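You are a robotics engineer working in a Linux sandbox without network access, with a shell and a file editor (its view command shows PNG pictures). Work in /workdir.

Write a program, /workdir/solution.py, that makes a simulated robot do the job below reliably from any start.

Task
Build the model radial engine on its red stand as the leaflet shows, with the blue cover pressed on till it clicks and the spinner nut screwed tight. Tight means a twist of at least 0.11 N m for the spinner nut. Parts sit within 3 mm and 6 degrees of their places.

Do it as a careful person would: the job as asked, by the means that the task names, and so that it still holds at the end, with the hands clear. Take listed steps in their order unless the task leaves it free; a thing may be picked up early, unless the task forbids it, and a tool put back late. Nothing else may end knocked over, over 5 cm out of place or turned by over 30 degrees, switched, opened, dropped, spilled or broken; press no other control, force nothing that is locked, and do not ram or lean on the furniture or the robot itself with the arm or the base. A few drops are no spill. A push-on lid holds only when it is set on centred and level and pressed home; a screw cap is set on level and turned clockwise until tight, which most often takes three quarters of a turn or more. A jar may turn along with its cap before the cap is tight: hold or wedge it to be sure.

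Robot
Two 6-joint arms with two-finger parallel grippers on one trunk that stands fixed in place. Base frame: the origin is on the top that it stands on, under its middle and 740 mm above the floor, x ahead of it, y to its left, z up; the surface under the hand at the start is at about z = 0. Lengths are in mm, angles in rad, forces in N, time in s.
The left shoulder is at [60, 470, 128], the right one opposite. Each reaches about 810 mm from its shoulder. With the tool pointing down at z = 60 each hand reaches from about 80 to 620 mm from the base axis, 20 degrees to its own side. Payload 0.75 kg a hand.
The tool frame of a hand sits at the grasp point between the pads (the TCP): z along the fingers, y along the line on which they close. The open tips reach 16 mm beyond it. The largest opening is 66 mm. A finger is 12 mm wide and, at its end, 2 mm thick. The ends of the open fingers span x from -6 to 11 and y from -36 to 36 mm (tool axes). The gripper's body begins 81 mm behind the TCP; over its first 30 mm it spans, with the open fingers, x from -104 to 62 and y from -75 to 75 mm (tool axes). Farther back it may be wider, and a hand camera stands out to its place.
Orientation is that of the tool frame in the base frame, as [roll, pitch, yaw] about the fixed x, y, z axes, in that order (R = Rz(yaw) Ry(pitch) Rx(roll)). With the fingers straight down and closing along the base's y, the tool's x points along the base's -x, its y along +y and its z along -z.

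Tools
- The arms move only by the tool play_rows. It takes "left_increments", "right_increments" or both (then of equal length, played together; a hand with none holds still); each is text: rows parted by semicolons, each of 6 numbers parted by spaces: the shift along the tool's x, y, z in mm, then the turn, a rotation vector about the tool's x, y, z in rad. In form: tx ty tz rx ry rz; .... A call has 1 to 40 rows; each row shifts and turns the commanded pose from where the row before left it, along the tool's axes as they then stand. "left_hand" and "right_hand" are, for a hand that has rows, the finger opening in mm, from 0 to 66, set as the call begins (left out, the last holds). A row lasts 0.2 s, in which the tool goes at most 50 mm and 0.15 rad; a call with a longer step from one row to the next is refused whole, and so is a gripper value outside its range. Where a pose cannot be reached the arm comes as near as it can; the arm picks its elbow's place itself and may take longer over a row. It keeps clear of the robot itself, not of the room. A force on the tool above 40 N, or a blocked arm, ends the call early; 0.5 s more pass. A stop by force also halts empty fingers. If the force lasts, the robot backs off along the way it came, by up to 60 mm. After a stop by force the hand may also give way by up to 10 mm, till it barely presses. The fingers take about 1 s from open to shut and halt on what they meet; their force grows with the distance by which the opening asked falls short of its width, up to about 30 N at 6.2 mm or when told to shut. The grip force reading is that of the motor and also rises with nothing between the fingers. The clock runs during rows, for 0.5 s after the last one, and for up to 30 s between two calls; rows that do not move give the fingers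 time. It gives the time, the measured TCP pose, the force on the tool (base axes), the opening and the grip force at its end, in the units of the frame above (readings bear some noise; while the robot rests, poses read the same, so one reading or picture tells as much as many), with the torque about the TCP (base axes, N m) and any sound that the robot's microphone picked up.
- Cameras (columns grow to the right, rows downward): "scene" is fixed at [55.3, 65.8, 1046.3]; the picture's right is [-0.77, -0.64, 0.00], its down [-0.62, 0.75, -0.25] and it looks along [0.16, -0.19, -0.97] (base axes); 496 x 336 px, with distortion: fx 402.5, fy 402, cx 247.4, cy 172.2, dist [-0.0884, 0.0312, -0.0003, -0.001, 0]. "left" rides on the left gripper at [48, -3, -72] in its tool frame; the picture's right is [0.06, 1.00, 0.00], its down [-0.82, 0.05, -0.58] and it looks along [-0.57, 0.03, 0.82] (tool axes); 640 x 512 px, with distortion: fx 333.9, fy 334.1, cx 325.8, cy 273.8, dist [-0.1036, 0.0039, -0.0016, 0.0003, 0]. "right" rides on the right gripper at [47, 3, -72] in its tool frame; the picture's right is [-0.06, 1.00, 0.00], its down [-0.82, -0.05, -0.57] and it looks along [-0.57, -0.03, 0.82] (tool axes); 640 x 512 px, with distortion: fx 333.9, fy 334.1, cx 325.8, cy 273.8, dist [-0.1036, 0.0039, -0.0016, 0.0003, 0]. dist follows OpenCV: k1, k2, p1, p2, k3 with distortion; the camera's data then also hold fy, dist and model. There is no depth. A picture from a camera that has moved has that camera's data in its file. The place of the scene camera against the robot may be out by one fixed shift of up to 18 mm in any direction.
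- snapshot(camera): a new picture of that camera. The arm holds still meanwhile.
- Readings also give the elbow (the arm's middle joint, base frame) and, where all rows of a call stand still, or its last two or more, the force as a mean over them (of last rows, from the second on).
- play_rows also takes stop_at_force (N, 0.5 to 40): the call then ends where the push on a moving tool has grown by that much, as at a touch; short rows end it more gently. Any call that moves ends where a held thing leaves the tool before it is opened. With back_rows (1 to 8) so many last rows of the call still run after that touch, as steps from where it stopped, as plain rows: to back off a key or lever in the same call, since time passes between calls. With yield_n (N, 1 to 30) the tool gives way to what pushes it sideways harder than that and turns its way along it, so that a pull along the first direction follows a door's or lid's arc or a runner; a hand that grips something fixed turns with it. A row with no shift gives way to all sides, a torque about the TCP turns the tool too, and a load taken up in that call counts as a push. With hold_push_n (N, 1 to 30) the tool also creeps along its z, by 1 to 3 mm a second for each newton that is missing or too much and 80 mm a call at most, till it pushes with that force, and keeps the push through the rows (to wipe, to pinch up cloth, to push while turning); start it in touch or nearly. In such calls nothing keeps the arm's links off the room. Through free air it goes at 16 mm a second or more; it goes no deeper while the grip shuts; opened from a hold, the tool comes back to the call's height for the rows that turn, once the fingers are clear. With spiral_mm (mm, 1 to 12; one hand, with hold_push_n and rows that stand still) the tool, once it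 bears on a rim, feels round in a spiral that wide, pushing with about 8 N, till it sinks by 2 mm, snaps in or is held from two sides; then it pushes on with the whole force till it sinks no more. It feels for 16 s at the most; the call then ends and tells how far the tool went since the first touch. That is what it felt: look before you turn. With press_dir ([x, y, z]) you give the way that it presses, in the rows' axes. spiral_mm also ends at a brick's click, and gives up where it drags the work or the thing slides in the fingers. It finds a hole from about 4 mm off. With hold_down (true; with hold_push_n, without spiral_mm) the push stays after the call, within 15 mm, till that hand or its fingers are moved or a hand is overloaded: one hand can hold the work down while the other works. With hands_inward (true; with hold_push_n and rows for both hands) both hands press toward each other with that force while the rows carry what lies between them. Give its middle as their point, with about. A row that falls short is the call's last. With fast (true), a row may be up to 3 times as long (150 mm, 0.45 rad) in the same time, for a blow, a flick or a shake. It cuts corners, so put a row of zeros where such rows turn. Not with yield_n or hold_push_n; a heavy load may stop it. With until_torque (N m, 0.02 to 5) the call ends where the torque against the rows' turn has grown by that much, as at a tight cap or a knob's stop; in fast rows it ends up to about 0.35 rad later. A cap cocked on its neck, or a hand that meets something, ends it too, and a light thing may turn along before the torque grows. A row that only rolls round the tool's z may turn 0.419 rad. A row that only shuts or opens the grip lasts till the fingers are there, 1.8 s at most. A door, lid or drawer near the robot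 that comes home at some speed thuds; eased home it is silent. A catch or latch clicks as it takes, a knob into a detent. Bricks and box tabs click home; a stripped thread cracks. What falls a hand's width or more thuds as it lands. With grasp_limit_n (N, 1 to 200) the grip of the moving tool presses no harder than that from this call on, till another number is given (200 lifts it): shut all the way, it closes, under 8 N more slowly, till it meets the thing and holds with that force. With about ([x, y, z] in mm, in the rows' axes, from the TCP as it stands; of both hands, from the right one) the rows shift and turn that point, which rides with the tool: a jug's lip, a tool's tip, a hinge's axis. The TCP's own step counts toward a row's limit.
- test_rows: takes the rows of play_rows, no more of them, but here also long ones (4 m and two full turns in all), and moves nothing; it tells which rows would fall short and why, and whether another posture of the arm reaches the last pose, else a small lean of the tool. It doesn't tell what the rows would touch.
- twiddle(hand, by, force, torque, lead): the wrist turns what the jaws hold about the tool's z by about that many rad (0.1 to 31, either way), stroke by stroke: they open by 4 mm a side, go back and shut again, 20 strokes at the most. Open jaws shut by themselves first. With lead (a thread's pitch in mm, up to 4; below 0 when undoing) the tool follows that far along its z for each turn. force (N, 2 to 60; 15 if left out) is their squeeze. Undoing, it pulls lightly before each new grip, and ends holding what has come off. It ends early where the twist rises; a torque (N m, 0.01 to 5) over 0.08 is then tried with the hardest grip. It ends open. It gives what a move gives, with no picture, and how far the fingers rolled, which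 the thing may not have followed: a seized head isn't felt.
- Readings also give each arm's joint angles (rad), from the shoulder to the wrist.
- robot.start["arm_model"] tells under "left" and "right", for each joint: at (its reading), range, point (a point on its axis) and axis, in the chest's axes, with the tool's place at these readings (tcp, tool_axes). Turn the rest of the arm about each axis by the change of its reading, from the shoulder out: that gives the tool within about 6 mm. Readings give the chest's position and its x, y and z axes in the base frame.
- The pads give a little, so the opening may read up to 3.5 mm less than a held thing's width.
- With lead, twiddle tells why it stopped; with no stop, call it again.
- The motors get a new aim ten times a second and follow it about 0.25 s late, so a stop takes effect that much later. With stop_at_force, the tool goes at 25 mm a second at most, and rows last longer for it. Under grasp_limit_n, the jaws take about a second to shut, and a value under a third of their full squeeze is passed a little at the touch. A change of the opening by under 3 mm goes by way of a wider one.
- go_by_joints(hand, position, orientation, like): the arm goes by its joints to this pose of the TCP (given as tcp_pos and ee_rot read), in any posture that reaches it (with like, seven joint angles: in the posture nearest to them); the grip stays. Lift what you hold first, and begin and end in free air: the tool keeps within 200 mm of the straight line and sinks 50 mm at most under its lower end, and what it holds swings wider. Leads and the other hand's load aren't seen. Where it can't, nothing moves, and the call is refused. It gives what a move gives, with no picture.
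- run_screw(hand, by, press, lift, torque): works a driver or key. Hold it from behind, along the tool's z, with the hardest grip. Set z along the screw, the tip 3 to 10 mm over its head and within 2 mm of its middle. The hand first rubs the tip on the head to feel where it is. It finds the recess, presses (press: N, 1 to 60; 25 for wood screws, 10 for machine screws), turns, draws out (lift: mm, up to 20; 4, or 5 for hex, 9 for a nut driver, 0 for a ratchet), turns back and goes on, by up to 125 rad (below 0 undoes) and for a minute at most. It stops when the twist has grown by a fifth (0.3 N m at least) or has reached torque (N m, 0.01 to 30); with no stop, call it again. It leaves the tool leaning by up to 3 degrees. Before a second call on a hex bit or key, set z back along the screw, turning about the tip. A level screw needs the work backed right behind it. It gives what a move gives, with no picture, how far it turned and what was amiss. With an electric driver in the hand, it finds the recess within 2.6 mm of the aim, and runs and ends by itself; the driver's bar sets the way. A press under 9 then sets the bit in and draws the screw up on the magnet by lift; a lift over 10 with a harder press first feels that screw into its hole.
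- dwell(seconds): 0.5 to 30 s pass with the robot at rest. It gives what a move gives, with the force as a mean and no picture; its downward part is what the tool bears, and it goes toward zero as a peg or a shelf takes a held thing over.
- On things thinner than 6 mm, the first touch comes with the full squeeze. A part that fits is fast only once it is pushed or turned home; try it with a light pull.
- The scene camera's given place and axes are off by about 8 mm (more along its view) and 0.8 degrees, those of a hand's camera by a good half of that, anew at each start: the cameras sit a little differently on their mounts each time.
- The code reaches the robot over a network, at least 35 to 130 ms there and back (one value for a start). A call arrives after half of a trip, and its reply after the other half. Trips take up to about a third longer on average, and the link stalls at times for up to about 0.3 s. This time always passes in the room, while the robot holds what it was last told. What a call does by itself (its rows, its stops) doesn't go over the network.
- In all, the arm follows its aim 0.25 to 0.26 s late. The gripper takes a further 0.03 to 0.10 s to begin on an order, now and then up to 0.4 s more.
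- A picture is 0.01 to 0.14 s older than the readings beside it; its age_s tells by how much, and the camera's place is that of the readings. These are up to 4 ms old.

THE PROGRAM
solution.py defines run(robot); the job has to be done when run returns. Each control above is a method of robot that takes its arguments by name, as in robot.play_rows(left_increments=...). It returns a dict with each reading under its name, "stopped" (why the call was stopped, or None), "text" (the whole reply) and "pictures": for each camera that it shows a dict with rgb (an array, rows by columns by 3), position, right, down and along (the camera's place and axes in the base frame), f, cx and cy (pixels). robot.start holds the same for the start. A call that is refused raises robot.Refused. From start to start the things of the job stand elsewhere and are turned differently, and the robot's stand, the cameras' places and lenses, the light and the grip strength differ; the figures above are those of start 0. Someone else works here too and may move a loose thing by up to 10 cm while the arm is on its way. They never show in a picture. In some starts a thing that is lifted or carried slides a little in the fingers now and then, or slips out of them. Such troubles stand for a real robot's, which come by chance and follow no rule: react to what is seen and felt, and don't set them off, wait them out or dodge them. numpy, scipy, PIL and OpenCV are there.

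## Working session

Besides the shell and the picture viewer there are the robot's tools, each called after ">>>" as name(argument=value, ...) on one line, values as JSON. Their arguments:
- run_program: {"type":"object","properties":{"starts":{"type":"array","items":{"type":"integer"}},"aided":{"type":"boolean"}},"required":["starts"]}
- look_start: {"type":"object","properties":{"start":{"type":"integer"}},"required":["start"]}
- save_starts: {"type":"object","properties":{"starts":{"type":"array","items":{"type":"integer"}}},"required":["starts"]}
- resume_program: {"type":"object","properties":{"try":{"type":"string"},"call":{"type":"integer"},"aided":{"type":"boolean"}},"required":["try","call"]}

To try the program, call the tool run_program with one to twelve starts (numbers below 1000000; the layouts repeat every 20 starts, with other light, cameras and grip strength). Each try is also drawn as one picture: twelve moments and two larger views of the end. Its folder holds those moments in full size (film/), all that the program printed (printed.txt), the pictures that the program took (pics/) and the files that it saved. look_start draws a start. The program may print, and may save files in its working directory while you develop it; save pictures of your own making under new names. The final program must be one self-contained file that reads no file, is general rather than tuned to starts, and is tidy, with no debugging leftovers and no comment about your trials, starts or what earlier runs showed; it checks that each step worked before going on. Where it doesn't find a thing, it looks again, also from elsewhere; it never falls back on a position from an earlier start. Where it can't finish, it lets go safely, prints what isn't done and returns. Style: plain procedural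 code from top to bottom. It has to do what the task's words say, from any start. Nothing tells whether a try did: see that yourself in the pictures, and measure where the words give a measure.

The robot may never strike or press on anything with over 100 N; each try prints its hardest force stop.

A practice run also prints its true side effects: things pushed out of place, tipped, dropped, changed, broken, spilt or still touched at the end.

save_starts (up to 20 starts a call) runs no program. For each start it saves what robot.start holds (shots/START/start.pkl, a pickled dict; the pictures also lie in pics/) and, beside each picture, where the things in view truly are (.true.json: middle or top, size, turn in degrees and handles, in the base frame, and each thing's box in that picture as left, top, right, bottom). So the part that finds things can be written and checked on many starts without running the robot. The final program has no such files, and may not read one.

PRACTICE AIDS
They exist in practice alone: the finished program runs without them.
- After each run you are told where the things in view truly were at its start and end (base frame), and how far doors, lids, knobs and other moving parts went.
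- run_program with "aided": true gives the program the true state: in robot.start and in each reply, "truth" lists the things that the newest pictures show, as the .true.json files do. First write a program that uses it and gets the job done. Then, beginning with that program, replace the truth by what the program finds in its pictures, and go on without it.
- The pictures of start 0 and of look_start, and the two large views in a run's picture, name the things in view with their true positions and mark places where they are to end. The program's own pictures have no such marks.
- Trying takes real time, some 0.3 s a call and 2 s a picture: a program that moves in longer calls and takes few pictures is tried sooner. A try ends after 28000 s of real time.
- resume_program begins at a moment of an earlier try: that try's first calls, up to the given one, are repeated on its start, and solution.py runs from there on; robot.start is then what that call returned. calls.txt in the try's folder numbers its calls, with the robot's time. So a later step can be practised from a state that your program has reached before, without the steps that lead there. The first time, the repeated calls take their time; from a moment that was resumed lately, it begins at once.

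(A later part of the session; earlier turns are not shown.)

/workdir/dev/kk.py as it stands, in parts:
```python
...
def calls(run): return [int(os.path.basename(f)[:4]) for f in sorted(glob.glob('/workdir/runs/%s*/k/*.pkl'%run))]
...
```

```bash
cd /workdir; cat src/20_motion.py src/30_camera.py
```

```text
# ---------------------------------------------------------------- moving

OPEN = 66.


def call(control, **args):
    reply = getattr(S.robot, control)(**args)
    take_readings(reply)
    return reply


def read_pose(reply, name):
    return pose(Rotation.from_euler('xyz', reply[name + '_ee_rot']).as_matrix(), reply[name + '_tcp_pos'])


def take_readings(reply):
    for arm in S.arms:
        if arm.name + '_tcp_pos' in reply:
            arm.q = inverse(arm, read_pose(reply, arm.name))
            arm.width = reply[arm.name + '_grip_width']
            arm.squeeze = reply[arm.name + '_finger_force']
    if any(sound in str(reply.get('heard')) for sound in ('snap', 'click')):
        S.clicks += 1


def friction_band(arm, q):
    """Reading minus command at which each joint starts to move up (row 0) or down (row 1)."""
    load = stretch(q)
    return arm.band + 1e-3 * np.array([[-2.5, -11 + 30 * load, -3, -3, -3.5, -4],
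                                       [2.5, 8 + 62 * load, 17, 3, 3.5, 4]])


def lag_for(arm, q, motion):
    """The lag of joints that move by motion; the middle of the band for those that hardly do."""
    low, high = friction_band(arm, q)
    return (low + high) / 2 - np.clip(motion / 1.2e-3, -1, 1) * (high - low) / 2


def learn_friction(arm, way):
    """After a slow move in free air each joint that went up or down lags by the edge of its band."""
    band, lag = friction_band(arm, arm.q), arm.q - arm.aim
    for row, sign in enumerate((1, -1)):
        surprise = np.clip(lag - band[row], -.008, .008)
        arm.band[row] += .35 * surprise * ((way == sign) | (surprise * sign < 0))
    arm.band += np.outer([-.5, .5], np.maximum(.002 - np.diff(friction_band(arm, arm.q), axis=0)[0], 0))


def as_text(rows):
    return '; '.join(' '.join('%.5f' % v for v in row) for row in rows)


def play(arm, aims, grip=None, rest=0, **options):
    """Command the joint angles in aims, a row each. False if the robot cut that short."""
    if not len(aims):
        aims, rest = [arm.aim], rest - 1
    aims = np.array(list(aims) + [aims[-1]] * rest)
    for first in range(0, len(aims), 40):
        part = aims[first:first + 40]
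        T = forward(arm, np.vstack([arm.aim, part]))
        steps = [inv(a) @ b for a, b in zip(T, T[1:])]
        args = {arm.name + '_increments': as_text(np.r_[s[:3, 3], rotvec(s)] for s in steps)}
        if grip is not None and first == 0:
            args[arm.name + '_hand'] = arm.grip = float(np.clip(grip, 0, OPEN))
        reply = call('play_rows', **args, **options)
        arm.aim = part[-1]
        if reply['stopped'] or any('out of reach' in key for key in reply):
            dbg('CUT', reply['stopped'], [(k, v) for k, v in reply.items() if 'out of reach' in k])  # DBG
            lose_aim(arm)
            return False
    return True


def lose_aim(arm):
    """The robot has changed its command by itself: go on from where the tool stands."""
    arm.aim, arm.aim_known = arm.q.copy(), False


def renew_aim(arm, q=None):
    """In free air: set the command absolutely, to q or to where the arm stands."""
    q = arm.q if q is None else q
    aim = np.clip(q - lag_for(arm, q, 0), LOWEST - .08, HIGHEST + .06)
    T = forward(arm, aim)
    like = np.insert(aim * [-arm.side, 1, 1, -arm.side, 1, -arm.side], 2, 0)
    try:
        reply = call('go_by_joints', hand=arm.name, position=T[:3, 3].tolist(), like=like.tolist(),
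                     orientation=Rotation.from_matrix(T[:3, :3]).as_euler('xyz').tolist())
    except S.robot.Refused:
        return
    if reply['stopped']:
        lose_aim(arm)
    else:
        arm.aim, arm.aim_known = aim, True


def between(arm, a, b, step=36., swing=.125):
    """Joint angles from a to b, close enough together to be a row each."""
    for n in range(1, 200):
        path = np.linspace(a, b, n + 1)
        T = forward(arm, path)
        if (norm(np.diff(T[:, :3, 3], axis=0)).max() <= step
                and norm(rotvec(np.swapaxes(T[:-1], 1, 2) @ T[1:])).max() <= swing):
            return list(path[1:])


def follow(arm, path, grip=None, rest=0, **options):
    """Go through joint angles, leading each joint by its friction."""
    ahead = np.diff(np.vstack([arm.q, path]), axis=0)
    ahead = ahead + np.vstack([ahead[1:], ahead[-1:]])
    aims = []
    for q, motion in zip(path, ahead):
        aims += between(arm, aims[-1] if aims else arm.aim, q - lag_for(arm, q, motion), 49, .148)
    return play(arm, aims, grip, rest, **options)


def glide(arm, T, step=10., grip=None, rest=1, free=True):
    """Move the tool along a straight line, step mm a row."""
    start, before = tool_at(arm), arm.q
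    d = difference(T, start)
    n = int(max(norm(d[:3]) / step, norm(d[3:]) / .08)) + 1
    path = [joints_for(arm, nudged(start, d * (i + 1) / n)) for i in range(n)]
    path = np.clip(path, LOWEST - [.08, .08, .12, .08, .1, .08], HIGHEST + .05)
    done = follow(arm, path, grip, rest)
    if done and free and n > 2:
        last = path[-1] - path[-3]
        learn_friction(arm, np.sign(last) * (np.abs(last) > .005) * ((arm.q - before) * np.sign(last) > .005))
    return done


def jacobian(arm, point=(0, 0, 0)):
    """How a point of the tool shifts and turns with each joint."""
    T = tool_at(arm, arm.q + np.vstack([np.zeros(6), 1e-5 * np.eye(6)])) @ shift(*point)
    return np.array([difference(moved, T[0]) for moved in T[1:]]).T * 1e5


def inch(arm, motion, rest=2, free=True):
    """Move some joints a little, and take the pull off the others so that they stay."""
    before, way = arm.q, np.sign(motion)
    lead, lag = lag_for(arm, before, motion), arm.q - arm.aim
    lead = np.where((lag - lead) * motion < 0, np.clip(lag, lead - .006, lead + .006), lead)
    done = play(arm, between(arm, arm.aim, before + motion - lead), rest=rest)
    if done and free:
        learn_friction(arm, way * ((arm.q - before) * way > .003))
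    return done


def settle(arm, T, across=.4, along=1.2, angle=1.2 * DEG, point=(0, 0, 0), tries=7):
    """Bring a point of the tool to where T puts it, by the wrist if that will do: it sticks least."""
    scale = np.r_[1, 1, .5, 25, 25, 25]
    for attempt in range(tries + 1):
        miss = difference(T @ shift(*point), tool_at(arm) @ shift(*point))
        if norm(miss[:2]) < across and abs(miss[2]) < along and norm(miss[3:]) < angle:
            S.settles.append(attempt)  # DBG
            return True
        if attempt == tries:
            break
        J = jacobian(arm, point)
        if abs(miss[2]) < .8 * along:
            miss[2] = 0
        for joints in ([3, 4, 5], [1, 3, 4, 5], [0, 1, 3, 4, 5], [1, 2, 3, 4, 5], range(6)):
            motion = np.zeros(6)
            motion[joints] = np.linalg.lstsq((J * scale[:, None])[:, joints], miss * scale, rcond=None)[0]
            left = miss - J @ motion
            if norm(left[:2]) < .6 * across and abs(left[2]) < .6 * along and norm(left[3:]) < .8 * angle:
                break
        if not inch(arm, np.clip(motion, -.12, .12)):
            break
    dbg('unsettled', miss[:3], miss[3:] / DEG)  # DBG
    return False


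def set_grip(arm, width, rest=3, **options):
    play(arm, [], width, rest, **options)


# ---------------------------------------------------------------- pictures and the mat's grid

MAT = 11.
GRID = np.array([2., 0.])
BOARD = np.array([[-178., -280.], [102., 280.]])
STAND_RADIUS, STAND_TOP = 70., 23.


def camera_pose(picture):
    u, _, vt = np.linalg.svd(np.array([picture['right'], picture['down'], picture['along']], float).T)
    return pose(u @ vt, picture['position'])


def project(pic, X, camera=None):
    Y = apply(inv(pic.camera if camera is None else camera), X)
    depth = np.maximum(Y[..., 2], 1e-3)
    x, y = Y[..., 0] / depth, Y[..., 1] / depth
    k1, k2, p1, p2 = pic.dist[:4]
    r2 = np.minimum(x * x + y * y, 3.)
    g = 1 + k1 * r2 + k2 * r2 * r2
    xy = np.stack([x * g + 2 * p1 * x * y + p2 * (r2 + 2 * x * x), y * g + p1 * (r2 + 2 * y * y) + 2 * p2 * x * y], -1)
    return np.clip(xy * np.diag(pic.K)[:2] + pic.K[:2, 2], -5e3, 5e3)


def rays(pic, uv):
    xy = cv2.undistortPointsIter(np.float64(uv).reshape(-1, 1, 2), pic.K, pic.dist, None, None, (3, 20, 1e-7))
    return np.c_[xy.reshape(-1, 2), np.ones(len(xy))]


def sample(image, uv, outside=0):
    """Values of an image at pixel positions of any shape."""
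    flat = np.float32(uv).reshape(-1, 2)
    padded = np.pad(flat, ((0, -len(flat) % 256), (0, 0))).reshape(-1, 256, 2)
    values = cv2.remap(image, padded, None, cv2.INTER_LINEAR, borderValue=(outside,) * 4)
    return values.reshape((-1,) + image.shape[2:])[:len(flat)].reshape(uv.shape[:-1] + image.shape[2:])


def colours(pic):
    """Masks of the mat's green and the stand's red."""
    r, g, b = np.moveaxis(cv2.GaussianBlur(pic.rgb, (0, 0), 1.5) + 4, -1, 0)
    pic.green = np.float32((g > 1.22 * r) & (g > 1.04 * b) & (b > .55 * g) & (g > 16))
    pic.red = np.float32((r > 1.2 * g) & (b > .78 * g) & (r > 1.15 * b) & (r > 20))


def grid_lines(pic):
    """Rays to points on the mat's lines, and the normals of the planes through camera and line."""
    G = cv2.GaussianBlur(np.log(pic.rgb @ np.float32([.4, .35, .25]) + 8), (0, 0), 1.1)
    gx, gy = cv2.Sobel(G, -1, 1, 0, scale=1 / 8), cv2.Sobel(G, -1, 0, 1, scale=1 / 8)
    xx, xy, yy = [cv2.GaussianBlur(cv2.Sobel(G, -1, a, b, scale=1 / 4), (0, 0), .6) for a, b in ((2, 0), (1, 1), (0, 2))]
    spread = np.hypot((xx - yy) / 2, xy)
    ridge = spread - (xx + yy) / 2
    a = .5 * np.arctan2(-2 * xy, yy - xx)
    nx, ny = np.cos(a), np.sin(a)
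    t = (gx * nx + gy * ny) / np.maximum(ridge, 1e-6)
    ok = (cv2.erode(pic.green, np.ones((7, 7))) > 0) & (np.abs(t) < .55) & (ridge > 0) & (spread > .33 * ridge)
    if ok.sum() < 300:
        return None
    ok &= ridge > max(np.percentile(ridge[ok], 45), .004)
    v, u = [i[::ok.sum() // 3500 + 1] for i in np.nonzero(ok)]
    if len(u) < 150:
        return None
    c2, s2 = [cv2.GaussianBlur(m * spread * (ridge > 0), (0, 0), 2.2)[v, u] for m in (yy - xx, -2 * xy)]
    a = .5 * np.arctan2(s2, c2)
    uv = np.c_[u + (t * nx)[v, u], v + (t * ny)[v, u]]
    r = rays(pic, uv)
    return r, unit(np.cross(r, rays(pic, uv + np.c_[-np.sin(a), np.cos(a)])))


def lock_on_grid(r, axis, camera, span):
    """Fit the camera so that each ray meets a line of the 10 mm grid, from a small patch outwards."""
    index, height = np.arange(len(r)), camera[2, 3] - MAT
    D = r @ camera[:3, :3].T
    G = D[:, :2] / -D[:, 2:]
    away = norm(G - G[np.argmin(norm(G - np.median(G, 0)))]) * height
    patch = max(np.percentile(away, 20), 25)
    near = np.exp(-(away / patch) ** 2)
    heights = height + np.arange(-span, span + .1)
    Z = np.array([np.exp(.2j * np.pi * np.outer(heights, G[axis == a, a])) @ near[axis == a] for a in (0, 1)])
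    best = np.argmax(np.abs(Z).sum(0))
    first = T = pose(camera[:3, :3], np.r_[GRID - np.angle(Z[:, best]) * 5 / np.pi, heights[best] + MAT])
    for grow, soft in zip((.8, .8, 1, 1.2, 1.5, 2, 2.5, 3.5, 5, 9, 9, 9), (2, 1.5, 1.5, 1.5, 1.5, 1.2, 1.2, 1, .8, .6, .5, .4)):
        D = r @ T[:3, :3].T
        depth = (MAT - T[2, 3]) / np.minimum(D[:, 2], -.05)
        V = D * depth[:, None]
        e = wrap(T[axis, 3] + V[index, axis] - GRID[axis], 10)
        A = np.eye(3)[axis]
        A[:, 2] = -V[index, axis] / V[:, 2]
        J = np.c_[A, np.cross(V, A)]
        blur = norm(A) * depth / 150
        W = np.exp(-(away / patch / grow) ** 2) / (1 + (e / soft / np.maximum(blur, .8)) ** 2) ** 2 / blur ** 2
        P = np.diag([.01, .01, .01, 1e4, 1e4, 1e4]) / grow ** 2
        H = (J.T * W) @ J + P
        T = nudged(T, -np.linalg.solve(H, (J.T * W) @ e + P @ difference(T, first)))
    T[:2, 3] += 10 * np.round((camera - T)[:2, 3] / 10)
    return Bag(camera=T, share=np.mean(np.abs(e) < np.clip(.5 * blur, .5, 1.2)), weight=H / .6 ** 2)


def camera_from_grid(pic, rough):
    """Camera pose from the mat's lines, but for whole squares; None where they don't tell it."""
    lines = grid_lines(pic)
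    if lines is None:
        return None
    r, normals = lines
    T = pic.camera
    for soft in (.15, .1, .06, .05, .04, .04, 0) if rough else (0,):
        N = normals @ T[:3, :3].T
        along = (np.abs(N[:, 1]) < np.abs(N[:, 0])).astype(int)
        e = N[np.arange(len(N)), along]
        if soft:
            J, W = np.cross(N, np.eye(3)[along]), 1 / (1 + (e / soft) ** 2) ** 2
            w = np.linalg.solve((J.T * W) @ J + .3 * np.eye(3), (J.T * W) @ e + .3 * difference(T, pic.camera)[3:])
            T = nudged(T, np.r_[0, 0, 0, -w])
    keep = (np.abs(e) < .17) & (r @ T[2, :3] < -.3)
    if min(np.sum(keep & (along == 0)), np.sum(keep & (along == 1))) < 80:
        return None
    best = None
    for w in [np.zeros(3)] + (list(np.r_[np.eye(3), -np.eye(3)] * .03) if rough else []):
        fit = lock_on_grid(r[keep], 1 - along[keep], nudged(T, np.r_[0, 0, 0, w]), 35 if rough else 4)
        best = fit if best is None or fit.share > best.share else best
        if best.share > .8:
            break
    return best if best.share > .62 else None


def squares_to_stand(pic, camera):
    """By how many mm, in whole squares, the red stand lies off the origin; None if it isn't seen."""
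    x, y = np.meshgrid(np.arange(-150, 151, 10.), np.arange(-250, 251, 10.))
    places = np.c_[x.ravel(), y.ravel(), 0 * x.ravel()]
    out = circle(1, 0, 48)
    facing = (camera[:3, 3] - places) @ out.T > STAND_RADIUS
    rim = places[:, None] + np.where(facing, MAT, STAND_TOP - 2)[..., None] * UP
    inner, outer = [sample(pic.green, project(pic, rim + out * (STAND_RADIUS + d), camera)) for d in (-3, 3.5)]
    top = sample(pic.red, project(pic, places[:, None] + circle(STAND_RADIUS - 8, STAND_TOP, 48), camera))
    score = (top * (1 - inner) * outer).mean(1)
    second, best = np.argsort(score)[-2:]
    dbg('stand', places[best], round(score[best], 2), round(score[second], 2))  # DBG
    return places[best] if score[best] > max(.35, score[second] + .12) else None


def snapshot(arm):
    """A picture of a hand's camera, placed by the arm's model."""
    picture = call('snapshot', camera=arm.name)['pictures'][arm.name]
    arm.q = inverse(arm, camera_pose(picture) @ inv(arm.given_mount))
    K = np.array([[picture['f'], 0, picture['cx']], [0, picture.get('fy', picture['f']), picture['cy']], [0, 0, 1]], float)
    pic = Bag(rgb=np.float32(picture['rgb']), K=K, dist=np.array(picture.get('dist', np.zeros(5)), float), q=arm.q,
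              camera=tool_at(arm) @ arm.mount, mount=arm.mount, width=arm.width)
    colours(pic)
    keep(arm, pic)  # DBG
    return pic


def look(arm):
    """A picture whose camera pose, and with it the arm's model nearby, is corrected by the grid."""
    arm.drift = np.zeros(6)
    pic = snapshot(arm)
    fit = camera_from_grid(pic, False)
    if fit:
        d = difference(fit.camera, pic.camera)
        d = np.linalg.solve(fit.weight + np.diag(1 / np.array([1, 1, 1, .004, .004, .004]) ** 2), fit.weight @ d)
        dbg('   grid', d[:3], d[3:] / DEG, round(fit.share, 2))  # DBG
        if norm(d[:3]) < 4.5 and norm(d[3:]) < 1.5 * DEG:
            pic.camera = nudged(pic.camera, d)
            arm.drift = np.clip(arm.q - joints_for(arm, pic.camera @ inv(arm.mount)), -.06, .06) * -1
    return pic


# ---------------------------------------------------------------- calibration

def set_model(arm, x):
    arm.model = x
    arm.zero, arm.flex, arm.stand = x[:6], x[6], x[7:10]
    arm.mount = nudged(arm.given_mount, x[10:])


MODEL_GUESS = np.r_[np.zeros(6), .015, 350, 0, 0, np.zeros(6)]
MODEL_SPREAD = np.r_[.03, .015, .015, .06, .04, .04, .008, 150, 150, .4, 4, 4, 5, .005, .005, .005]


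def fit_model(arm):
    """Joint zeros, flex, the stand's place and the camera's seat, from the measured camera poses."""
    q = np.array([s.q for s in arm.sightings])
    seen = np.array([s.camera for s in arm.sightings])
    loose = np.array([np.linalg.inv(s.weight) for s in arm.sightings]) + np.diag([.4, .4, .4, .0015, .0015, .0015]) ** 2
    whiten = np.linalg.inv(np.linalg.cholesky(loose))

    def misfit(x):
        set_model(arm, x)
        T = tool_at(arm, q) @ arm.mount
        d = np.c_[(seen - T)[:, :3, 3], rotvec(seen[:, :3, :3] @ np.swapaxes(T[:, :3, :3], 1, 2))]
        return np.r_[(whiten @ d[..., None]).ravel(), (x - MODEL_GUESS) / MODEL_SPREAD]

    fit = least_squares(misfit, arm.model, x_scale=MODEL_SPREAD, loss='soft_l1', f_scale=2.5, max_nfev=40)
    return np.sqrt(np.mean(misfit(fit.x)[:6 * len(q)].reshape(-1, 6) ** 2, axis=1))


def sight_stand(arm):
    """Measure the camera's pose from grid and stand, and add it to the arm's model."""
    pic = snapshot(arm)
    fit = camera_from_grid(pic, True)
    squares = squares_to_stand(pic, fit.camera) if fit else None
    if squares is None:
        dbg('no sighting', fit and fit.share)  # DBG
        return None
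    pic.camera = shift(*-squares) @ fit.camera
    arm.sightings.append(Bag(q=pic.q, camera=pic.camera, weight=fit.weight))
    misfit = fit_model(arm)
    dbg(arm.name, 'share', round(fit.share, 2), 'misfit', misfit, 'zero', arm.zero / DEG, 'stand', arm.stand, 'mount', arm.model[10:13])  # DBG
    return pic
```

```bash
cd /workdir; cat src/80_start.py src/dbg.py dev/xc.py dev/x2.py dev/x3.py dev/kk.py; cat py
```

```text
def set_up(robot):
    S.robot, S.arms, S.clicks = robot, [], 0
    S.settles = []  # DBG
    for name, side in (('left', 1), ('right', -1)):
        arm = Bag(name=name, side=side, shoulder=np.array([60., 470. * side, 128.]), drift=np.zeros(6),
                  band=np.zeros((2, 6)), sightings=[], grip=OPEN, load=None)
        arm.given_mount = inv(read_pose(robot.start, name)) @ camera_pose(robot.start['pictures'][name])
        set_model(arm, MODEL_GUESS)
        S.arms.append(arm)
    take_readings(robot.start)
    for arm in S.arms:
        arm.home = inverse(arm, shift(230, 340 * arm.side, 260) @ upright(-.65 * arm.side))
        lose_aim(arm)
        renew_aim(arm, arm.home)


import pickle as _pk, time as _tm, os as _os
np.set_printoptions(precision=2, suppress=True, linewidth=200)
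_D = Bag(pics=[], t0=_tm.process_time(), truth=None, sim=0, n=0, calls=0, log=[], aims=[])
def dbg(*a):
    print('[%d %4.0f]' % (_D.calls, _D.sim), *a, flush=True)
def keep(arm, pic):
    _D.n += 1
    _D.pics.append((dict(n=_D.n, call=_D.calls, arm=arm.name, truth=_D.truth, stand=arm.stand.copy(), tag=getattr(S, 'tag', '')), pic))
    if len(_D.pics) > 3: flush_pics(1)
def flush_pics(leave=0):
    if not leave: _pk.dump((_D.log, _D.aims + [[a.aim for a in S.arms]]), open('log.pkl', 'wb'))
    _os.makedirs('k', exist_ok=True)
    while len(_D.pics) > leave:
        d, pic = _D.pics.pop(0)
        d.update({k: v for k, v in vars(pic).items() if not (isinstance(v, np.ndarray) and v.size > 5000)})
        d['png'] = cv2.imencode('.png', pic.rgb.astype('u1')[:, :, ::-1], [cv2.IMWRITE_PNG_COMPRESSION, 1])[1]
        _pk.dump(d, open('k/%04d.pkl' % d['call'], 'wb'))
_call = call
def call(control, **args):
    _D.aims.append([getattr(a, 'aim', np.zeros(6)).copy() for a in S.arms])
    r = _call(control, **args)
    _D.calls += 1; _D.sim = r.get('time_s', _D.sim); _D.truth = r.get('truth', _D.truth)
    for arm in S.arms:
        if arm.name + '_force' in r: _D.log.append((_D.calls, _D.sim, arm.name, control, getattr(S, 'tag', ''), arm.q.copy(), np.array(r[arm.name + '_force'] + r[arm.name + '_ft_torque']), arm.width, arm.squeeze))
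    _D.last = r
    odd = {k: v for k, v in r.items() if not k.startswith(('left_', 'right_', 'chest', 'left joints', 'right joints')) and k not in ('stopped', 'text', 'time_s', 'truth', 'pictures', 'taken')}
    if odd or r['stopped']: dbg('   reply', control, r['stopped'], odd)
    return r
def true_things(name):
    off = S.arms[0].stand
    for t in _D.truth or []:
        if t['name'] == 'crankcase': _D.C = np.r_[t['centre'][:2], 0]
    return [(np.array(t['centre']) - _D.C, t['yaw'], t['tilt']) for t in _D.truth or [] if t['name'] == name]

def view(arm, target, dist, yaw, down):
    R = upright(yaw, down - 55.2 * DEG)
    along = (R @ arm.mount)[:3, 2]
    return pose(R[:3, :3], np.array(target, float) - along * dist - (R @ arm.mount)[:3, 3])
def goto(arm, T, grip=None, up=0, step=36):
    q = joints_for(arm, T)
    if not in_range(q): dbg('not in range', q); return False
    m = (arm.q + q) / 2 - [0, up, 0, 0, 0, 0]
    follow(arm, between(arm, arm.q, m, step) + between(arm, m, q, step), grip, rest=2); return True
def over(arm, T, grip=None, z=185):
    now = tool_at(arm)
    if now[2, 3] < z - 5: glide(arm, shift(z=z - now[2, 3]) @ now, 20)
    goto(arm, shift(z=max(0, z - T[2, 3])) @ T, grip, up=.03, step=28)
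    if T[2, 3] < z - 3: glide(arm, T, 15, rest=2)
def calibrate(arm):
    s = arm.side
    goto(arm, shift(-70, 110 * s, 250) @ upright(-.4 * s, .2)); sight_stand(arm)
    for t, d, yaw, down in [((0, 20*s, 20), 290, -100, 50), ((0, 30*s, 20), 260, -140, 70), ((-20, 30*s, 20), 280, -50, 45), ((0, 30*s, 20), 260, 10, 55), ((0, 40*s, 20), 270, 60, 75)]:
        if goto(arm, view(arm, t, d, yaw * DEG * s, down * DEG)): sight_stand(arm)
def park(arm):
    now = tool_at(arm)
    if now[2, 3] < 180: glide(arm, shift(z=185 - now[2, 3]) @ now, 20)
    goto(arm, tool_at(arm, arm.home), up=.05)
def state(arm, name=None, T=None):
    r = _D.last
    dbg(getattr(S, 'tag', ''), 'tool', tool_at(arm)[:3, 3], '' if T is None else difference(tool_at(arm), T) * [1, 1, 1, 57, 57, 57], 'w', arm.width, 'sq', arm.squeeze, 'F', r.get(arm.name + '_force'), 'lag', (arm.q - arm.aim) * 1e3)
def truth(name, near=None):
    t = true_things(name)
    if near is not None and t: t = [min(t, key=lambda a: norm(a[0] - near))]
    dbg('   TRUE', name, t)
    return t[0] if t else None

def pick(arm, G, width, name):
    S.tag = 'pick ' + name
    over(arm, shift(z=32) @ G, width); look(arm); settle(arm, shift(z=32) @ G, .8, 3, 1 * DEG, tries=2)
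    glide(arm, G, 5, rest=2); state(arm, T=G)
    set_grip(arm, 0, 5); state(arm, T=G); look(arm); truth(name, G[:3, 3])
    H = tool_at(arm)
    glide(arm, shift(z=30) @ G, 6, rest=2); look(arm); truth(name, G[:3, 3]); state(arm)
    return H
def put(arm, G, above, name, width, force=3, point=(0, 0, 0), drop=True):
    S.tag = 'put ' + name
    A = shift(z=above) @ G
    over(arm, shift(z=10) @ A); look(arm); glide(arm, A, 4, rest=2); settle(arm, A, .4, 1.5, point=point, tries=4); look(arm); state(arm, T=A); truth(name, A[:3, 3])
    for z in ([above - 8, above - 16] if above > 24 else []) + [above * .4, 0]:
        glide(arm, shift(z=z) @ G, 3, rest=1); state(arm, T=shift(z=z) @ G)
    push(arm, G, (0, 0, -force), point); state(arm, T=G); look(arm); truth(name, G[:3, 3])
    if drop: release(arm, width, name)
def release(arm, width, name):
    G = tool_at(arm)
    push(arm, G, (0, 0, 0)); set_grip(arm, width, 4)
    glide(arm, G @ shift(z=-40), 8, rest=1); look(arm); truth(name, G[:3, 3])
def run(robot):
    set_up(robot)
    L, R = S.arms
    try:
        calibrate(R)
        S.tag = 'dyn'
        T = shift(-130, -60, 130) @ upright(0); goto(R, T); a0 = R.aim.copy(); rng = np.random.default_rng(0)
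        for i in range(24):
            play(R, [a0 + rng.uniform(-1, 1, 6) * [.007, .025, .01, .008, .008, .01]]); call('dwell', seconds=.5); call('dwell', seconds=1)
        G0 = shift(0, -56.5, 0) @ turn(x=20 * DEG) @ upright(0) @ shift(-2, 0, -10)
        H = pick(R, shift(28, -196, 23) @ G0, 26, 'exhaust ring')
        put(R, turn(z=-13 * DEG) @ shift(0, 0, 33) @ G0, 45, 'exhaust ring', 18, 1)
        park(R)
        calibrate(L)
        for near, k, yaw in (((-131, 244, 25), 2, np.pi), ((32, 176, 27), 1, 0)):
            look(L); c, a, _ = truth('finned cylinder', np.array(near))
            over(L, shift(*c) @ shift(z=70) @ upright(a * DEG + yaw if k == 2 else a * DEG)); look(L); c, a, _ = truth('finned cylinder', c)
            G0 = shift(17, 0, -6) @ upright(yaw) @ shift(-3, 0, -14)
            P = shift(c[0], c[1], c[2] - 2) @ turn(z=a * DEG)
            H = pick(L, P @ G0, 44, 'finned cylinder')
            put(L, turn(z=k * 2 * np.pi / 7) @ shift(53.5, 0, 58) @ G0, 23, 'finned cylinder', 32, 3, apply(inv(G0), (-26, 0, -9)))
        park(L)
        G0 = shift(0, 0, 10.5) @ upright(.6) @ shift(-2, 0, -16)
        pick(R, shift(-80, -136, 18) @ G0, 50, 'blue cover')
        G = shift(0, 0, 67) @ G0
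        put(R, G, 72, 'blue cover', 40, 4, drop=False)
        for f in (8, 12, 16, 20, 25):
            push(R, G, (0, 0, -f)); state(R, T=G)
            if S.clicks: break
        look(R); truth('blue cover'); release(R, 40, 'blue cover')
        G0 = shift(0, 0, 1) @ upright(.6) @ shift(-2, 0, -16)
        pick(R, shift(-84, -232, 18) @ G0, 60, 'ignition ring')
        put(R, shift(0, 0, 76) @ G0, 63, 'ignition ring', 54, 2)
        c = truth('gear housing') or (np.array([-218, -156, 9.]),)
        pick(R, shift(c[0][0], c[0][1], 0) @ G0, 50, 'gear housing')
        put(R, shift(0, 0, 87) @ G0, 52, 'gear housing', 42, 2)
        G1 = shift(0, 0, 2) @ upright(np.pi / 2) @ shift(-2, 0, -16)
        pick(R, shift(-142, 48, 18) @ G1, 46, 'wooden propeller')
        put(R, shift(0, 0, 105) @ G1, 34, 'wooden propeller', 36, 2)
        G1 = shift(0, 0, 1) @ upright(np.pi / 2) @ shift(-2, 0, -16)
        pick(R, shift(-150, -128, 18) @ G1, 42, 'hub spacer')
        put(R, shift(0, 0, 117) @ G1, 22, 'hub spacer', 33, 2)
        G1 = shift(0, 0, 1.5) @ upright(0) @ shift(0, 0, -16)
        pick(R, shift(-150, -184, 18) @ G1, 44, 'spinner nut')
        put(R, shift(0, 0, 129) @ G1, 10, 'spinner nut', 33, 2, drop=False)
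        for i in range(3):
            r = call('twiddle', hand='right', by=6.3, force=15, torque=.15, lead=1); dbg(r['text'][:900]); state(R); look(R); truth('spinner nut'); truth('wooden propeller')
    finally:
        flush_pics()

def tt():
    return ' '.join('%s z%d y%d' % (t['name'][:4], t['centre'][2], t['yaw']) for t in _D.truth or [] if t['name'][:4] in ('spin', 'wood', 'cran', 'hub '))
def spin(arm, by, step=.4, say=True, **o):
    n = int(abs(by) / step) + 1
    reply = call('play_rows', right_increments='; '.join(['0 0 0 0 0 %.5f' % (by / n)] * n + ['0 0 0 0 0 0'] * (1 if o else 2)), **o)
    arm.aim = arm.aim + [0, 0, 0, 0, 0, by]
    if say: dbg('q6 %.3f' % arm.q[5], tool_at(arm)[:3, 3], 'w', arm.width, 'Tz', reply['right_ft_torque'][2], 'lag6 %.1f' % (arm.q[5] * 1e3 - arm.aim[5] * 1e3), tt())
    return not reply['stopped']
def run(robot):
    S.robot, S.arms, S.clicks, S.settles = robot, [], 0, []
    log, aims = _pk.load(open('/workdir/runs/007_start16/log.pkl', 'rb'))
    k = _pk.load(open('/workdir/runs/007_start16/k/0372.pkl', 'rb'))
    R = Bag(name='right', side=-1, shoulder=np.array([60., -470, 128.]), drift=np.zeros(6), band=np.zeros((2, 6)), sightings=[], grip=0, load=None)
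    R.zero, R.flex, R.stand, R.mount = np.array([1.6, -.03, .01, -4.86, -.26, -1.81]) * DEG, .015, k['stand'], k['mount']
    R.given_mount = k['mount'] @ np.eye(4); R.given_mount[:3, 3] -= [-4.01, -5.03, 6.81]
    S.arms.append(R); R.aim = aims[372][1]; R.q = k['q']
    try:
        spin(R, 2.7 - R.aim[5]); turned = 1.75; tight = False
        for stroke in range(9):
            inch(R, np.zeros(6), 1, False); set_grip(R, 36, 2); spin(R, -2.7 - R.aim[5], say=False)
            T = shift(-.5, 0, 149.7 - turned / 6.28) @ pose(tool_at(R)[:3, :3]); settle(R, T, 1, 1, tries=3)
            set_grip(R, 0, 4)
            if turned < 28: spin(R, 5.4); turned += 5.4; continue
            while R.aim[5] < 2.7 and not tight:
                tight = not spin(R, min(1.8, 2.701 - R.aim[5]), .15, until_torque=.08); turned += 1.8
            if tight: break
        R.aim[5] = R.q[5]
        spin(R, .001)
        for i in range(22): spin(R, .01 if i < 10 else .03)
        spin(R, -.03); set_grip(R, 40, 3); snapshot(R); spin(R, .001)
        glide(R, shift(z=50) @ tool_at(R)); renew_aim(R)
        rng = np.random.default_rng(1)
        for i in range(10):
            T = shift(rng.uniform(-160, -100), rng.uniform(-200, 80), rng.uniform(150, 190)) @ upright(rng.uniform(-1.5, 1.5))
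            goto(R, shift(z=25) @ T); glide(R, T, 6); d0 = difference(tool_at(R), T)[:3]
            ok = settle(R, T, .35, 1); d1 = difference(tool_at(R), T); call('dwell', seconds=1.5); d2 = difference(tool_at(R), T)[:3]
            J = jacobian(R); inch(R, np.array([0, -5 / J[2, 1], 0, 0, 0, 0]))
            dbg(d0, ok and S.settles[-1], d1[:3], round(norm(d1[3:]) / DEG, 1), d2, difference(tool_at(R), T)[:3])
        dbg(R.band * 1e3)
    finally:
        flush_pics()
"""tools for the pictures kept by debug builds"""
import sys,glob,pickle,os
sys.path.insert(0,'/workdir/dev')
_src=''.join(open(f).read() for f in sorted(glob.glob('/workdir/src/[0-9]*.py')))
exec(compile(_src,'src','exec'))
from mont import mont
np.set_printoptions(precision=2, suppress=True, linewidth=190)
QUIET=[False]
def dbg(*a):
    if not QUIET[0]: print(*a)
def keep(*a): pass
def K(run,call=None):
    f=run if call is None else glob.glob('/workdir/runs/%s*/k/%04d.pkl'%(run,call))[0]
    d=pickle.load(open(f,'rb')); p=Bag(**d); p.rgb=np.float32(cv2.imdecode(d['png'],1)[:,:,::-1]); colours(p); return p
def calls(run): return [int(os.path.basename(f)[:4]) for f in sorted(glob.glob('/workdir/runs/%s*/k/*.pkl'%run))]
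def bgr(p,gamma=.75): return (255*(np.clip(p.rgb,0,255)/255)**gamma).astype('u1')[:,:,::-1].copy()
def zoom(p,X,half,s,lines=(),gamma=.75,flip=True,pts=(),uv=None):
    u,v=project(p,np.array(X,float)) if uv is None else uv; u0,v0=int(u-half),int(v-half)
    M=np.array([[s,0,-u0*s+(s-1)/2],[0,s,-v0*s+(s-1)/2]],float)
    im=cv2.warpAffine(bgr(p,gamma),M,(int(2*half*s),int(2*half*s)),flags=cv2.INTER_CUBIC)
    return over(p,im,M,lines,pts,flip)
def over(p,im,M,lines,pts,flip):
    for L in lines:
        col=(0,255,255)
        if isinstance(L,tuple): L,col=L
        uv=project(p,np.array(L,float))@M[:,:2].T+M[:,2]
        cv2.polylines(im,[np.int32(np.clip(uv,-1e5,1e5)*16)],False,col,1,cv2.LINE_AA,4)
    for L in pts:
        col=(0,0,255)
        if isinstance(L,tuple): L,col=L
        L=np.array(L,float)
        for uv in (project(p,L) if L.shape[1]==3 else L)@M[:,:2].T+M[:,2]:
            cv2.circle(im,tuple(np.int32(np.clip(uv,-1e5,1e5)*16).tolist()),14,col,-1,cv2.LINE_AA,4)
    return im[::-1,::-1].copy() if flip else im
def full(p,lines=(),pts=(),gamma=.75,flip=True): return over(p,bgr(p,gamma),np.eye(3)[:2],lines,pts,flip)
def circ(c,r,z,n=64):
    a=np.linspace(0,2*np.pi,n+1); return np.c_[c[0]+r*np.cos(a),c[1]+r*np.sin(a),np.full(n+1,z)]
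def plane(p,O,U,V,ur,vr,s,gamma=.7,step=5):
    us=np.arange(ur[0],ur[1],1/s); vs=np.arange(vr[1],vr[0],-1/s)
    X=np.array(O,float)+us[None,:,None]*np.array(U,float)+vs[:,None,None]*np.array(V,float)
    uv=project(p,X).astype('f4')
    im=cv2.remap(bgr(p,gamma),uv[...,0],uv[...,1],cv2.INTER_CUBIC)
    if step:
      for u in range(int(np.ceil(ur[0]/step))*step,int(ur[1])+1,step):
        for v in range(int(np.ceil(vr[0]/step))*step,int(vr[1])+1,step):
            cv2.circle(im,(int(round((u-ur[0])*s)),int(round((vr[1]-v)*s))),1,(0,0,255),-1)
        cv2.putText(im,str(u),(int((u-ur[0])*s)-8,im.shape[0]-3),0,.35,(0,255,255),1)
      for v in range(int(np.ceil(vr[0]/step))*step,int(vr[1])+1,step): cv2.putText(im,str(v),(1,int((vr[1]-v)*s)+4),0,.35,(0,255,255),1)
    return im
if __name__=='__main__':
    run=sys.argv[1]; cs=[int(c) for c in sys.argv[4:]] or calls(run)
    mont([full(K(run,c)) for c in cs],'/workdir/v/a.png',int(sys.argv[2]),float(sys.argv[3]),cs)
def old_pics():
    out={}
    for k,p in pickle.load(open('/workdir/dev/pics4.pkl','rb')).items():
        out[k]=Bag(rgb=np.float32(p['rgb']),K=p['K'],dist=p['D'],camera=pose(p['R'],p['c']),truth=p.get('truth'))
    return out
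#!/bin/bash
cd /workdir/dev; PYTHONPATH=/workdir/dev:$PYTHONPATH OMP_NUM_THREADS=1 OPENBLAS_NUM_THREADS=1 exec python3 "$@"
```

```bash
cd /workdir; cat truth_all.txt | head -60; ls shots/0 shots/0/pics; cat shots/0/pics/000_scene.true.json | head -c 2500; cat dev/mont.py
```

```text
== start 0 [289.9, 10.3, 233.6] [362.7, -271.7, 237.2] [-0.1, -0.2, 128] 
    blue cover     [293, -186, 28] yaw -90 tilt 0 [18, 38] 
    crankcase      [373, -50, 73] yaw -90 tilt 0 [11, 134] 
    engine project [335, -50, 13] yaw -90 tilt 0 [0, 26] 
    exhaust ring   [401, -246, 23] yaw -90 tilt 0 [18, 28] 
    finned cylinde [166, -124, 12] yaw -90 tilt 90 [-1, 25] 
    finned cylinde [173, 22, 14] yaw -78 tilt 0 [0, 28] 
    finned cylinde [299, 50, 25] yaw -177 tilt 0 [11, 39] 
    finned cylinde [346, 150, 25] yaw 77 tilt 0 [11, 39] 
    finned cylinde [384, 72, 25] yaw 124 tilt 0 [11, 39] 
    finned cylinde [424, 163, 25] yaw -12 tilt 0 [11, 39] 
    finned cylinde [456, 100, 25] yaw 46 tilt 0 [11, 39] 
    gear housing   [194, -344, 15] yaw 57 tilt 24 [-2, 32] 
    hub spacer     [223, -178, 22] yaw -90 tilt 0 [18, 26] 
    ignition ring  [289, -282, 23] yaw -90 tilt 0 [18, 27] 
    spinner nut    [223, -234, 30] yaw -90 tilt 0 [18, 42] 
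    wooden propell [185, 220, 12] yaw -87 tilt 32 [-5, 28] 
== start 1 [403.2, 280, 235.8] [330.8, -125.9, 235.4] [0.2, -0, 127.9] 
    blue cover     [293, -86, 28] yaw -90 tilt 0 [18, 38] 
    crankcase      [373, 50, 73] yaw -90 tilt 0 [11, 134] 
    engine project [335, 50, 13] yaw -90 tilt 0 [0, 26] 
    exhaust ring   [401, -146, 23] yaw -90 tilt 0 [18, 28] 
    finned cylinde [154, 258, 14] yaw -74 tilt 0 [0, 28] 
    finned cylinde [172, 193, 18] yaw -162 tilt 10 [-1, 37] 
    finned cylinde [240, 368, 14] yaw -131 tilt 0 [0, 28] 
    finned cylinde [372, 177, 25] yaw 165 tilt 0 [11, 39] 
    finned cylinde [372, 245, 26] yaw 99 tilt 2 [11, 41] 
    finned cylinde [462, 203, 25] yaw -70 tilt 0 [11, 39] 
    finned cylinde [472, 352, 14] yaw -40 tilt 0 [0, 28] 
    gear housing   [170, 45, 9] yaw 40 tilt 0 [0, 19] 
    hub spacer     [223, -78, 22] yaw -90 tilt 0 [18, 26] 
    ignition ring  [289, -182, 23] yaw -90 tilt 0 [18, 27] 
    spinner nut    [223, -134, 30] yaw -90 tilt 0 [18, 42] 
    wooden propell [159, -127, 6] yaw -87 tilt 0 [0, 12] 
== start 2 [328.6, 132.9, 261.1] [335.7, -113.3, 235.1] [-0.1, 0.1, 128.1] 
    blue cover     [192, -260, 16] yaw -96 tilt 10 [0, 31] 
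    crankcase      [373, 50, 73] yaw -90 tilt 0 [11, 134] 
    engine project [335, 50, 13] yaw -90 tilt 0 [0, 26] 
    exhaust ring   [401, -146, 23] yaw -90 tilt 0 [18, 28] 
    finned cylinde [153, 148, 14] yaw -90 tilt 0 [0, 28] 
    finned cylinde [156, 56, 14] yaw 105 tilt 0 [0, 28] 
    finned cylinde [185, 297, 21] yaw -148 tilt 20 [-2, 44] 
    finned cylinde [255, 376, 14] yaw -26 tilt 0 [0, 28] 
    finned cylinde [361, 196, 25] yaw -97 tilt 0 [11, 39] 
    finned cylinde [396, 317, 25] yaw -88 tilt 0 [11, 39] 
    finned cylinde [498, 351, 14] yaw -63 tilt 0 [0, 28] 
    gear housing   [167, -45, 9] yaw 172 tilt 0 [0, 19] 
    hub spacer     [223, -78, 22] yaw -90 tilt 0 [18, 26] 
    ignition ring  [289, -182, 23] yaw -90 tilt 0 [18, 27] 
    spinner nut    [223, -134, 30] yaw -90 tilt 0 [18, 42] 
    wooden propell [231, 98, 24] yaw -90 tilt 0 [18, 30] 
== start 3 [326, 138.7, 235.5] [302.9, -183.1, 269.9] [-0, 0.1, 128] 
    blue cover     [293, -136, 28] yaw -90 tilt 0 [18, 38] 
    crankcase      [373, 0, 73] yaw -90 tilt 0 [11, 134] 
    engine project [335, 0, 13] yaw -90 tilt 0 [0, 26] 
    exhaust ring   [401, -196, 23] yaw -90 tilt 0 [18, 28] 
    finned cylinde [177, -31, 14] yaw -100 tilt 0 [0, 28] 
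    finned cylinde [259, 310, 14] yaw -123 tilt 0 [0, 28] 
    finned cylinde [308, 168, 27] yaw -35 tilt 5 [11, 43] 
    finned cylinde [378, 246, 26] yaw -134 tilt 2 [11, 41] 
shots/0:
pics
start.pkl

shots/0/pics:
000_left.json
000_left.png
000_left.true.json
000_right.json
000_right.png
000_right.true.json
000_scene.json
000_scene.png
000_scene.true.json
{"time_s": 0.0, "things": [{"name": "exhaust ring", "centre": [401.0, -246.0, 23.0], "size": [123.0, 123.0, 10.0], "yaw": -90.0, "tilt": 0, "foot_top_z": [18.0, 28.0], "box": [201, 91, 247, 131]}, {"name": "finned cylinder", "centre": [384.0, 72.0, 25.0], "size": [57.0, 25.0, 28.0], "yaw": 124.0, "tilt": 0, "foot_top_z": [11.0, 39.0]}, {"name": "finned cylinder", "centre": [424.0, 163.0, 25.0], "size": [57.0, 25.0, 28.0], "yaw": -12.0, "tilt": 0, "foot_top_z": [11.0, 39.0], "box": [104, 209, 125, 232]}, {"name": "finned cylinder", "centre": [346.0, 150.0, 25.0], "size": [57.0, 25.0, 28.0], "yaw": 77.0, "tilt": 0, "foot_top_z": [11.0, 39.0]}, {"name": "finned cylinder", "centre": [173.0, 22.0, 14.0], "size": [57.0, 25.0, 28.0], "yaw": -78.0, "tilt": 0, "foot_top_z": [0.0, 28.0], "box": [218, 229, 235, 252]}, {"name": "finned cylinder", "centre": [456.0, 100.0, 25.0], "size": [57.0, 25.0, 28.0], "yaw": 46.0, "tilt": 0, "foot_top_z": [11.0, 39.0], "box": [111, 189, 135, 202]}, {"name": "finned cylinder", "centre": [299.0, 50.0, 25.0], "size": [57.0, 25.0, 28.0], "yaw": -177.0, "tilt": 0, "foot_top_z": [11.0, 39.0], "box": [177, 210, 192, 227]}, {"name": "finned cylinder", "centre": [166.0, -124.0, 12.0], "size": [57.0, 25.0, 28.0], "yaw": -90.0, "tilt": 90, "foot_top_z": [-1.0, 25.0], "box": [253, 188, 274, 209]}, {"name": "ignition ring", "centre": [289.0, -282.0, 23.0], "size": [45.0, 45.0, 9.0], "yaw": -90.0, "tilt":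 0, "foot_top_z": [18.0, 27.0], "box": [255, 117, 273, 134]}, {"name": "gear housing", "centre": [194.0, -344.0, 15.0], "size": [32.0, 32.0, 18.0], "yaw": 57.0, "tilt": 24, "foot_top_z": [-2.0, 32.0], "box": [299, 125, 311, 137]}, {"name": "wooden propeller", "centre": [185.0, 220.0, 12.0], "size": [268.0, 26.0, 12.0], "yaw": -87.0, "tilt": 32, "foot_top_z": [-5.0, 28.0], "box": [158, 255, 204, 319]}, {"name": "hub spacer", "centre": [223.0, -178.0, 22.0], "size": [23.0, 23.0, 8.0], "yaw": -90.0, "tilt": 0, "foot_top_z": [18.0, 26.0], "box": [255, 164, 264, 173]}, {"name": "blue cover", "centre": [293.0, -186.0, 28.0], "size": [64.0, 63.0, 20.0], "yaw": -90.0, "tilt": 0, "foot_top_z": [18.0, 38.0], "box": [229, 139, 253, 163]}, {"name": "spinner nut", "centre": [223.0, -234.0, 30.0], "size": [26.0, 26.0, 24.0], "yaw": -90.0, "tilt": 0, "foot_top_z": [18.0, 42.0], "box": [267, 148, 278, 157]}, {"name": "crankcase", "centre": [373.0, -50.0, 73.0], "size": [140.0, 140.0, 123.0], "yaw": -90.0, "tilt": 0, "foot_top_z": [11.0, 134.0], "box": [172, 14import sys,cv2,numpy as np,pickle
def load(f):
    if f.endswith('.pkl'):
        r=pickle.load(open(f,'rb')); return list(r['pictures'].values())[0]['rgb'][:,:,::-1].copy()
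    return cv2.imread(f)
def mont(ims,out,cols=2,s=1,labels=None):
    ims=[cv2.resize(i,None,fx=s,fy=s,interpolation=cv2.INTER_CUBIC if s>=1 else cv2.INTER_AREA) for i in ims]
    H=max(i.shape[0] for i in ims);W=max(i.shape[1] for i in ims)
    ims=[cv2.copyMakeBorder(i if i.ndim==3 else cv2.cvtColor(i,cv2.COLOR_GRAY2BGR),0,H-i.shape[0],0,W-i.shape[1],0) for i in ims]
    if labels:
        for i,l in zip(ims,labels): cv2.putText(i,str(l),(3,16),0,.5,(0,255,255),1)
    while len(ims)%cols: ims.append(ims[0]*0)
    cv2.imwrite(out,np.vstack([np.hstack(ims[i:i+cols]) for i in range(0,len(ims),cols)]))
if __name__=='__main__':
    out,cols,s=sys.argv[1],int(sys.argv[2]),float(sys.argv[3]); fs=sys.argv[4:]
    rot=False
    if fs[0]=='-r': rot=True; fs=fs[1:]
    mont([load(f)[::-1,::-1].copy() if rot else load(f) for f in fs],out,cols,s,[f.split('/')[-1] for f in fs])
```

View /workdir/start0/pics/000_scene.png

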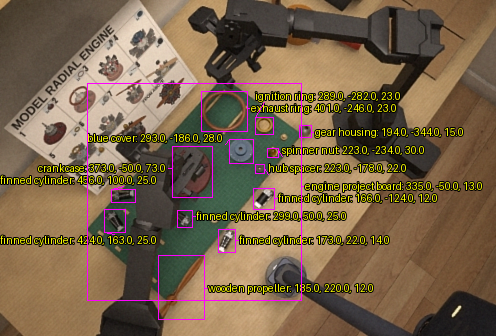

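```bash
cd /workdir; ./py -c "
from kk import *
print(calls('007')); print(calls('006'))"; ./py kk.py 007 4 0.6 $(ls runs/007_start16/k | head -16 | sed 's/.pkl//')
```

```text
[4, 6, 8, 10, 12, 14, 91, 94, 96, 100, 103, 109, 113, 117, 119, 121, 123, 124, 128, 132, 135, 137, 141, 145, 149, 153, 154, 158, 162, 167, 169, 174, 180, 184, 188, 193, 198, 200, 204, 210, 216, 222, 226, 230, 235, 237, 241, 247, 253, 257, 261, 266, 268, 272, 278, 284, 288, 292, 297, 299, 303, 309, 315, 319, 323, 327, 329, 333, 339, 343, 347, 351, 356, 358, 362, 368, 372, 374, 376, 378]
[4, 6, 8, 10, 12, 14, 16, 24, 34, 40, 46, 52, 56, 58, 60, 62, 64, 66, 68, 76, 79, 87, 90, 96, 102, 104, 106, 108, 110, 112, 116, 119, 121, 123, 125, 127, 129, 131, 133, 135, 137]
```

View /workdir/v/a.png

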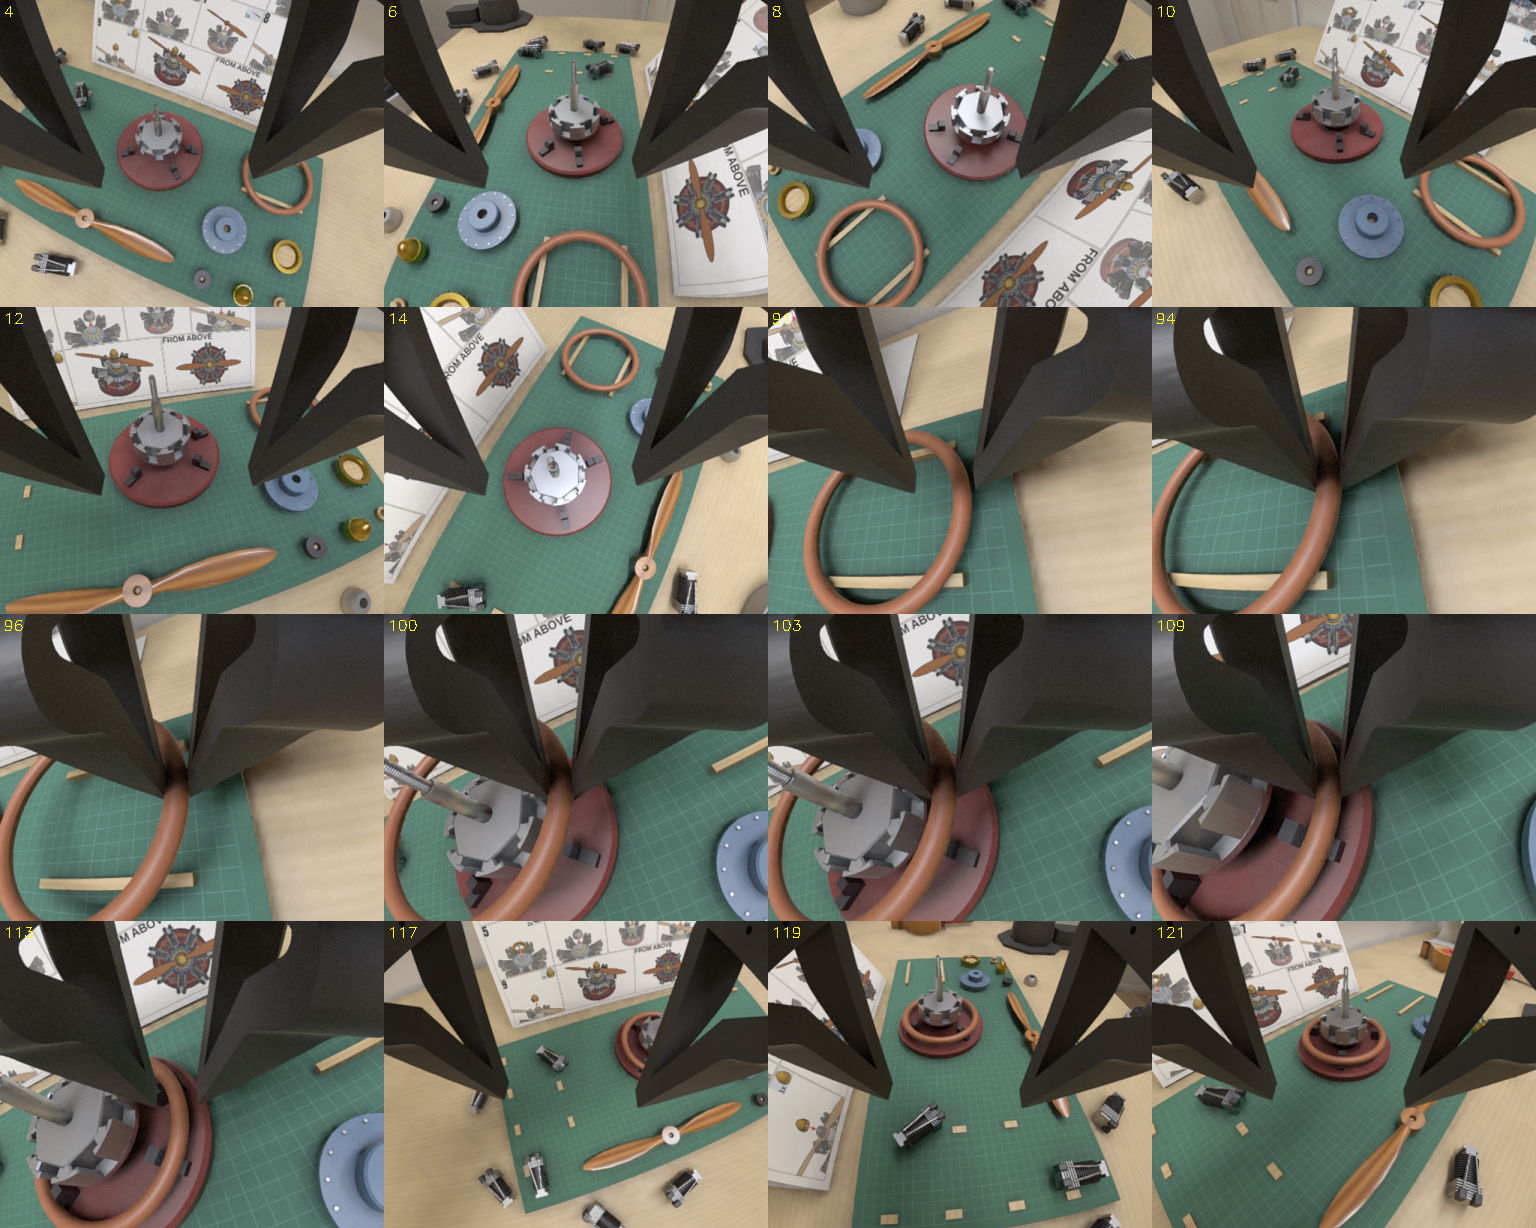

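```bash
cd /workdir; ./py kk.py 007 4 0.6 128 132 135 137 141 145 149 153 158 162 167 169 174 180 184 188; cp v/a.png v/b.png; ./py kk.py 007 4 0.6 200 204 210 216 235 237 247 253 266 268 278 284 297 299 309 315 327 329 339 343 356 358 368 372
```

```text
(no output)
```

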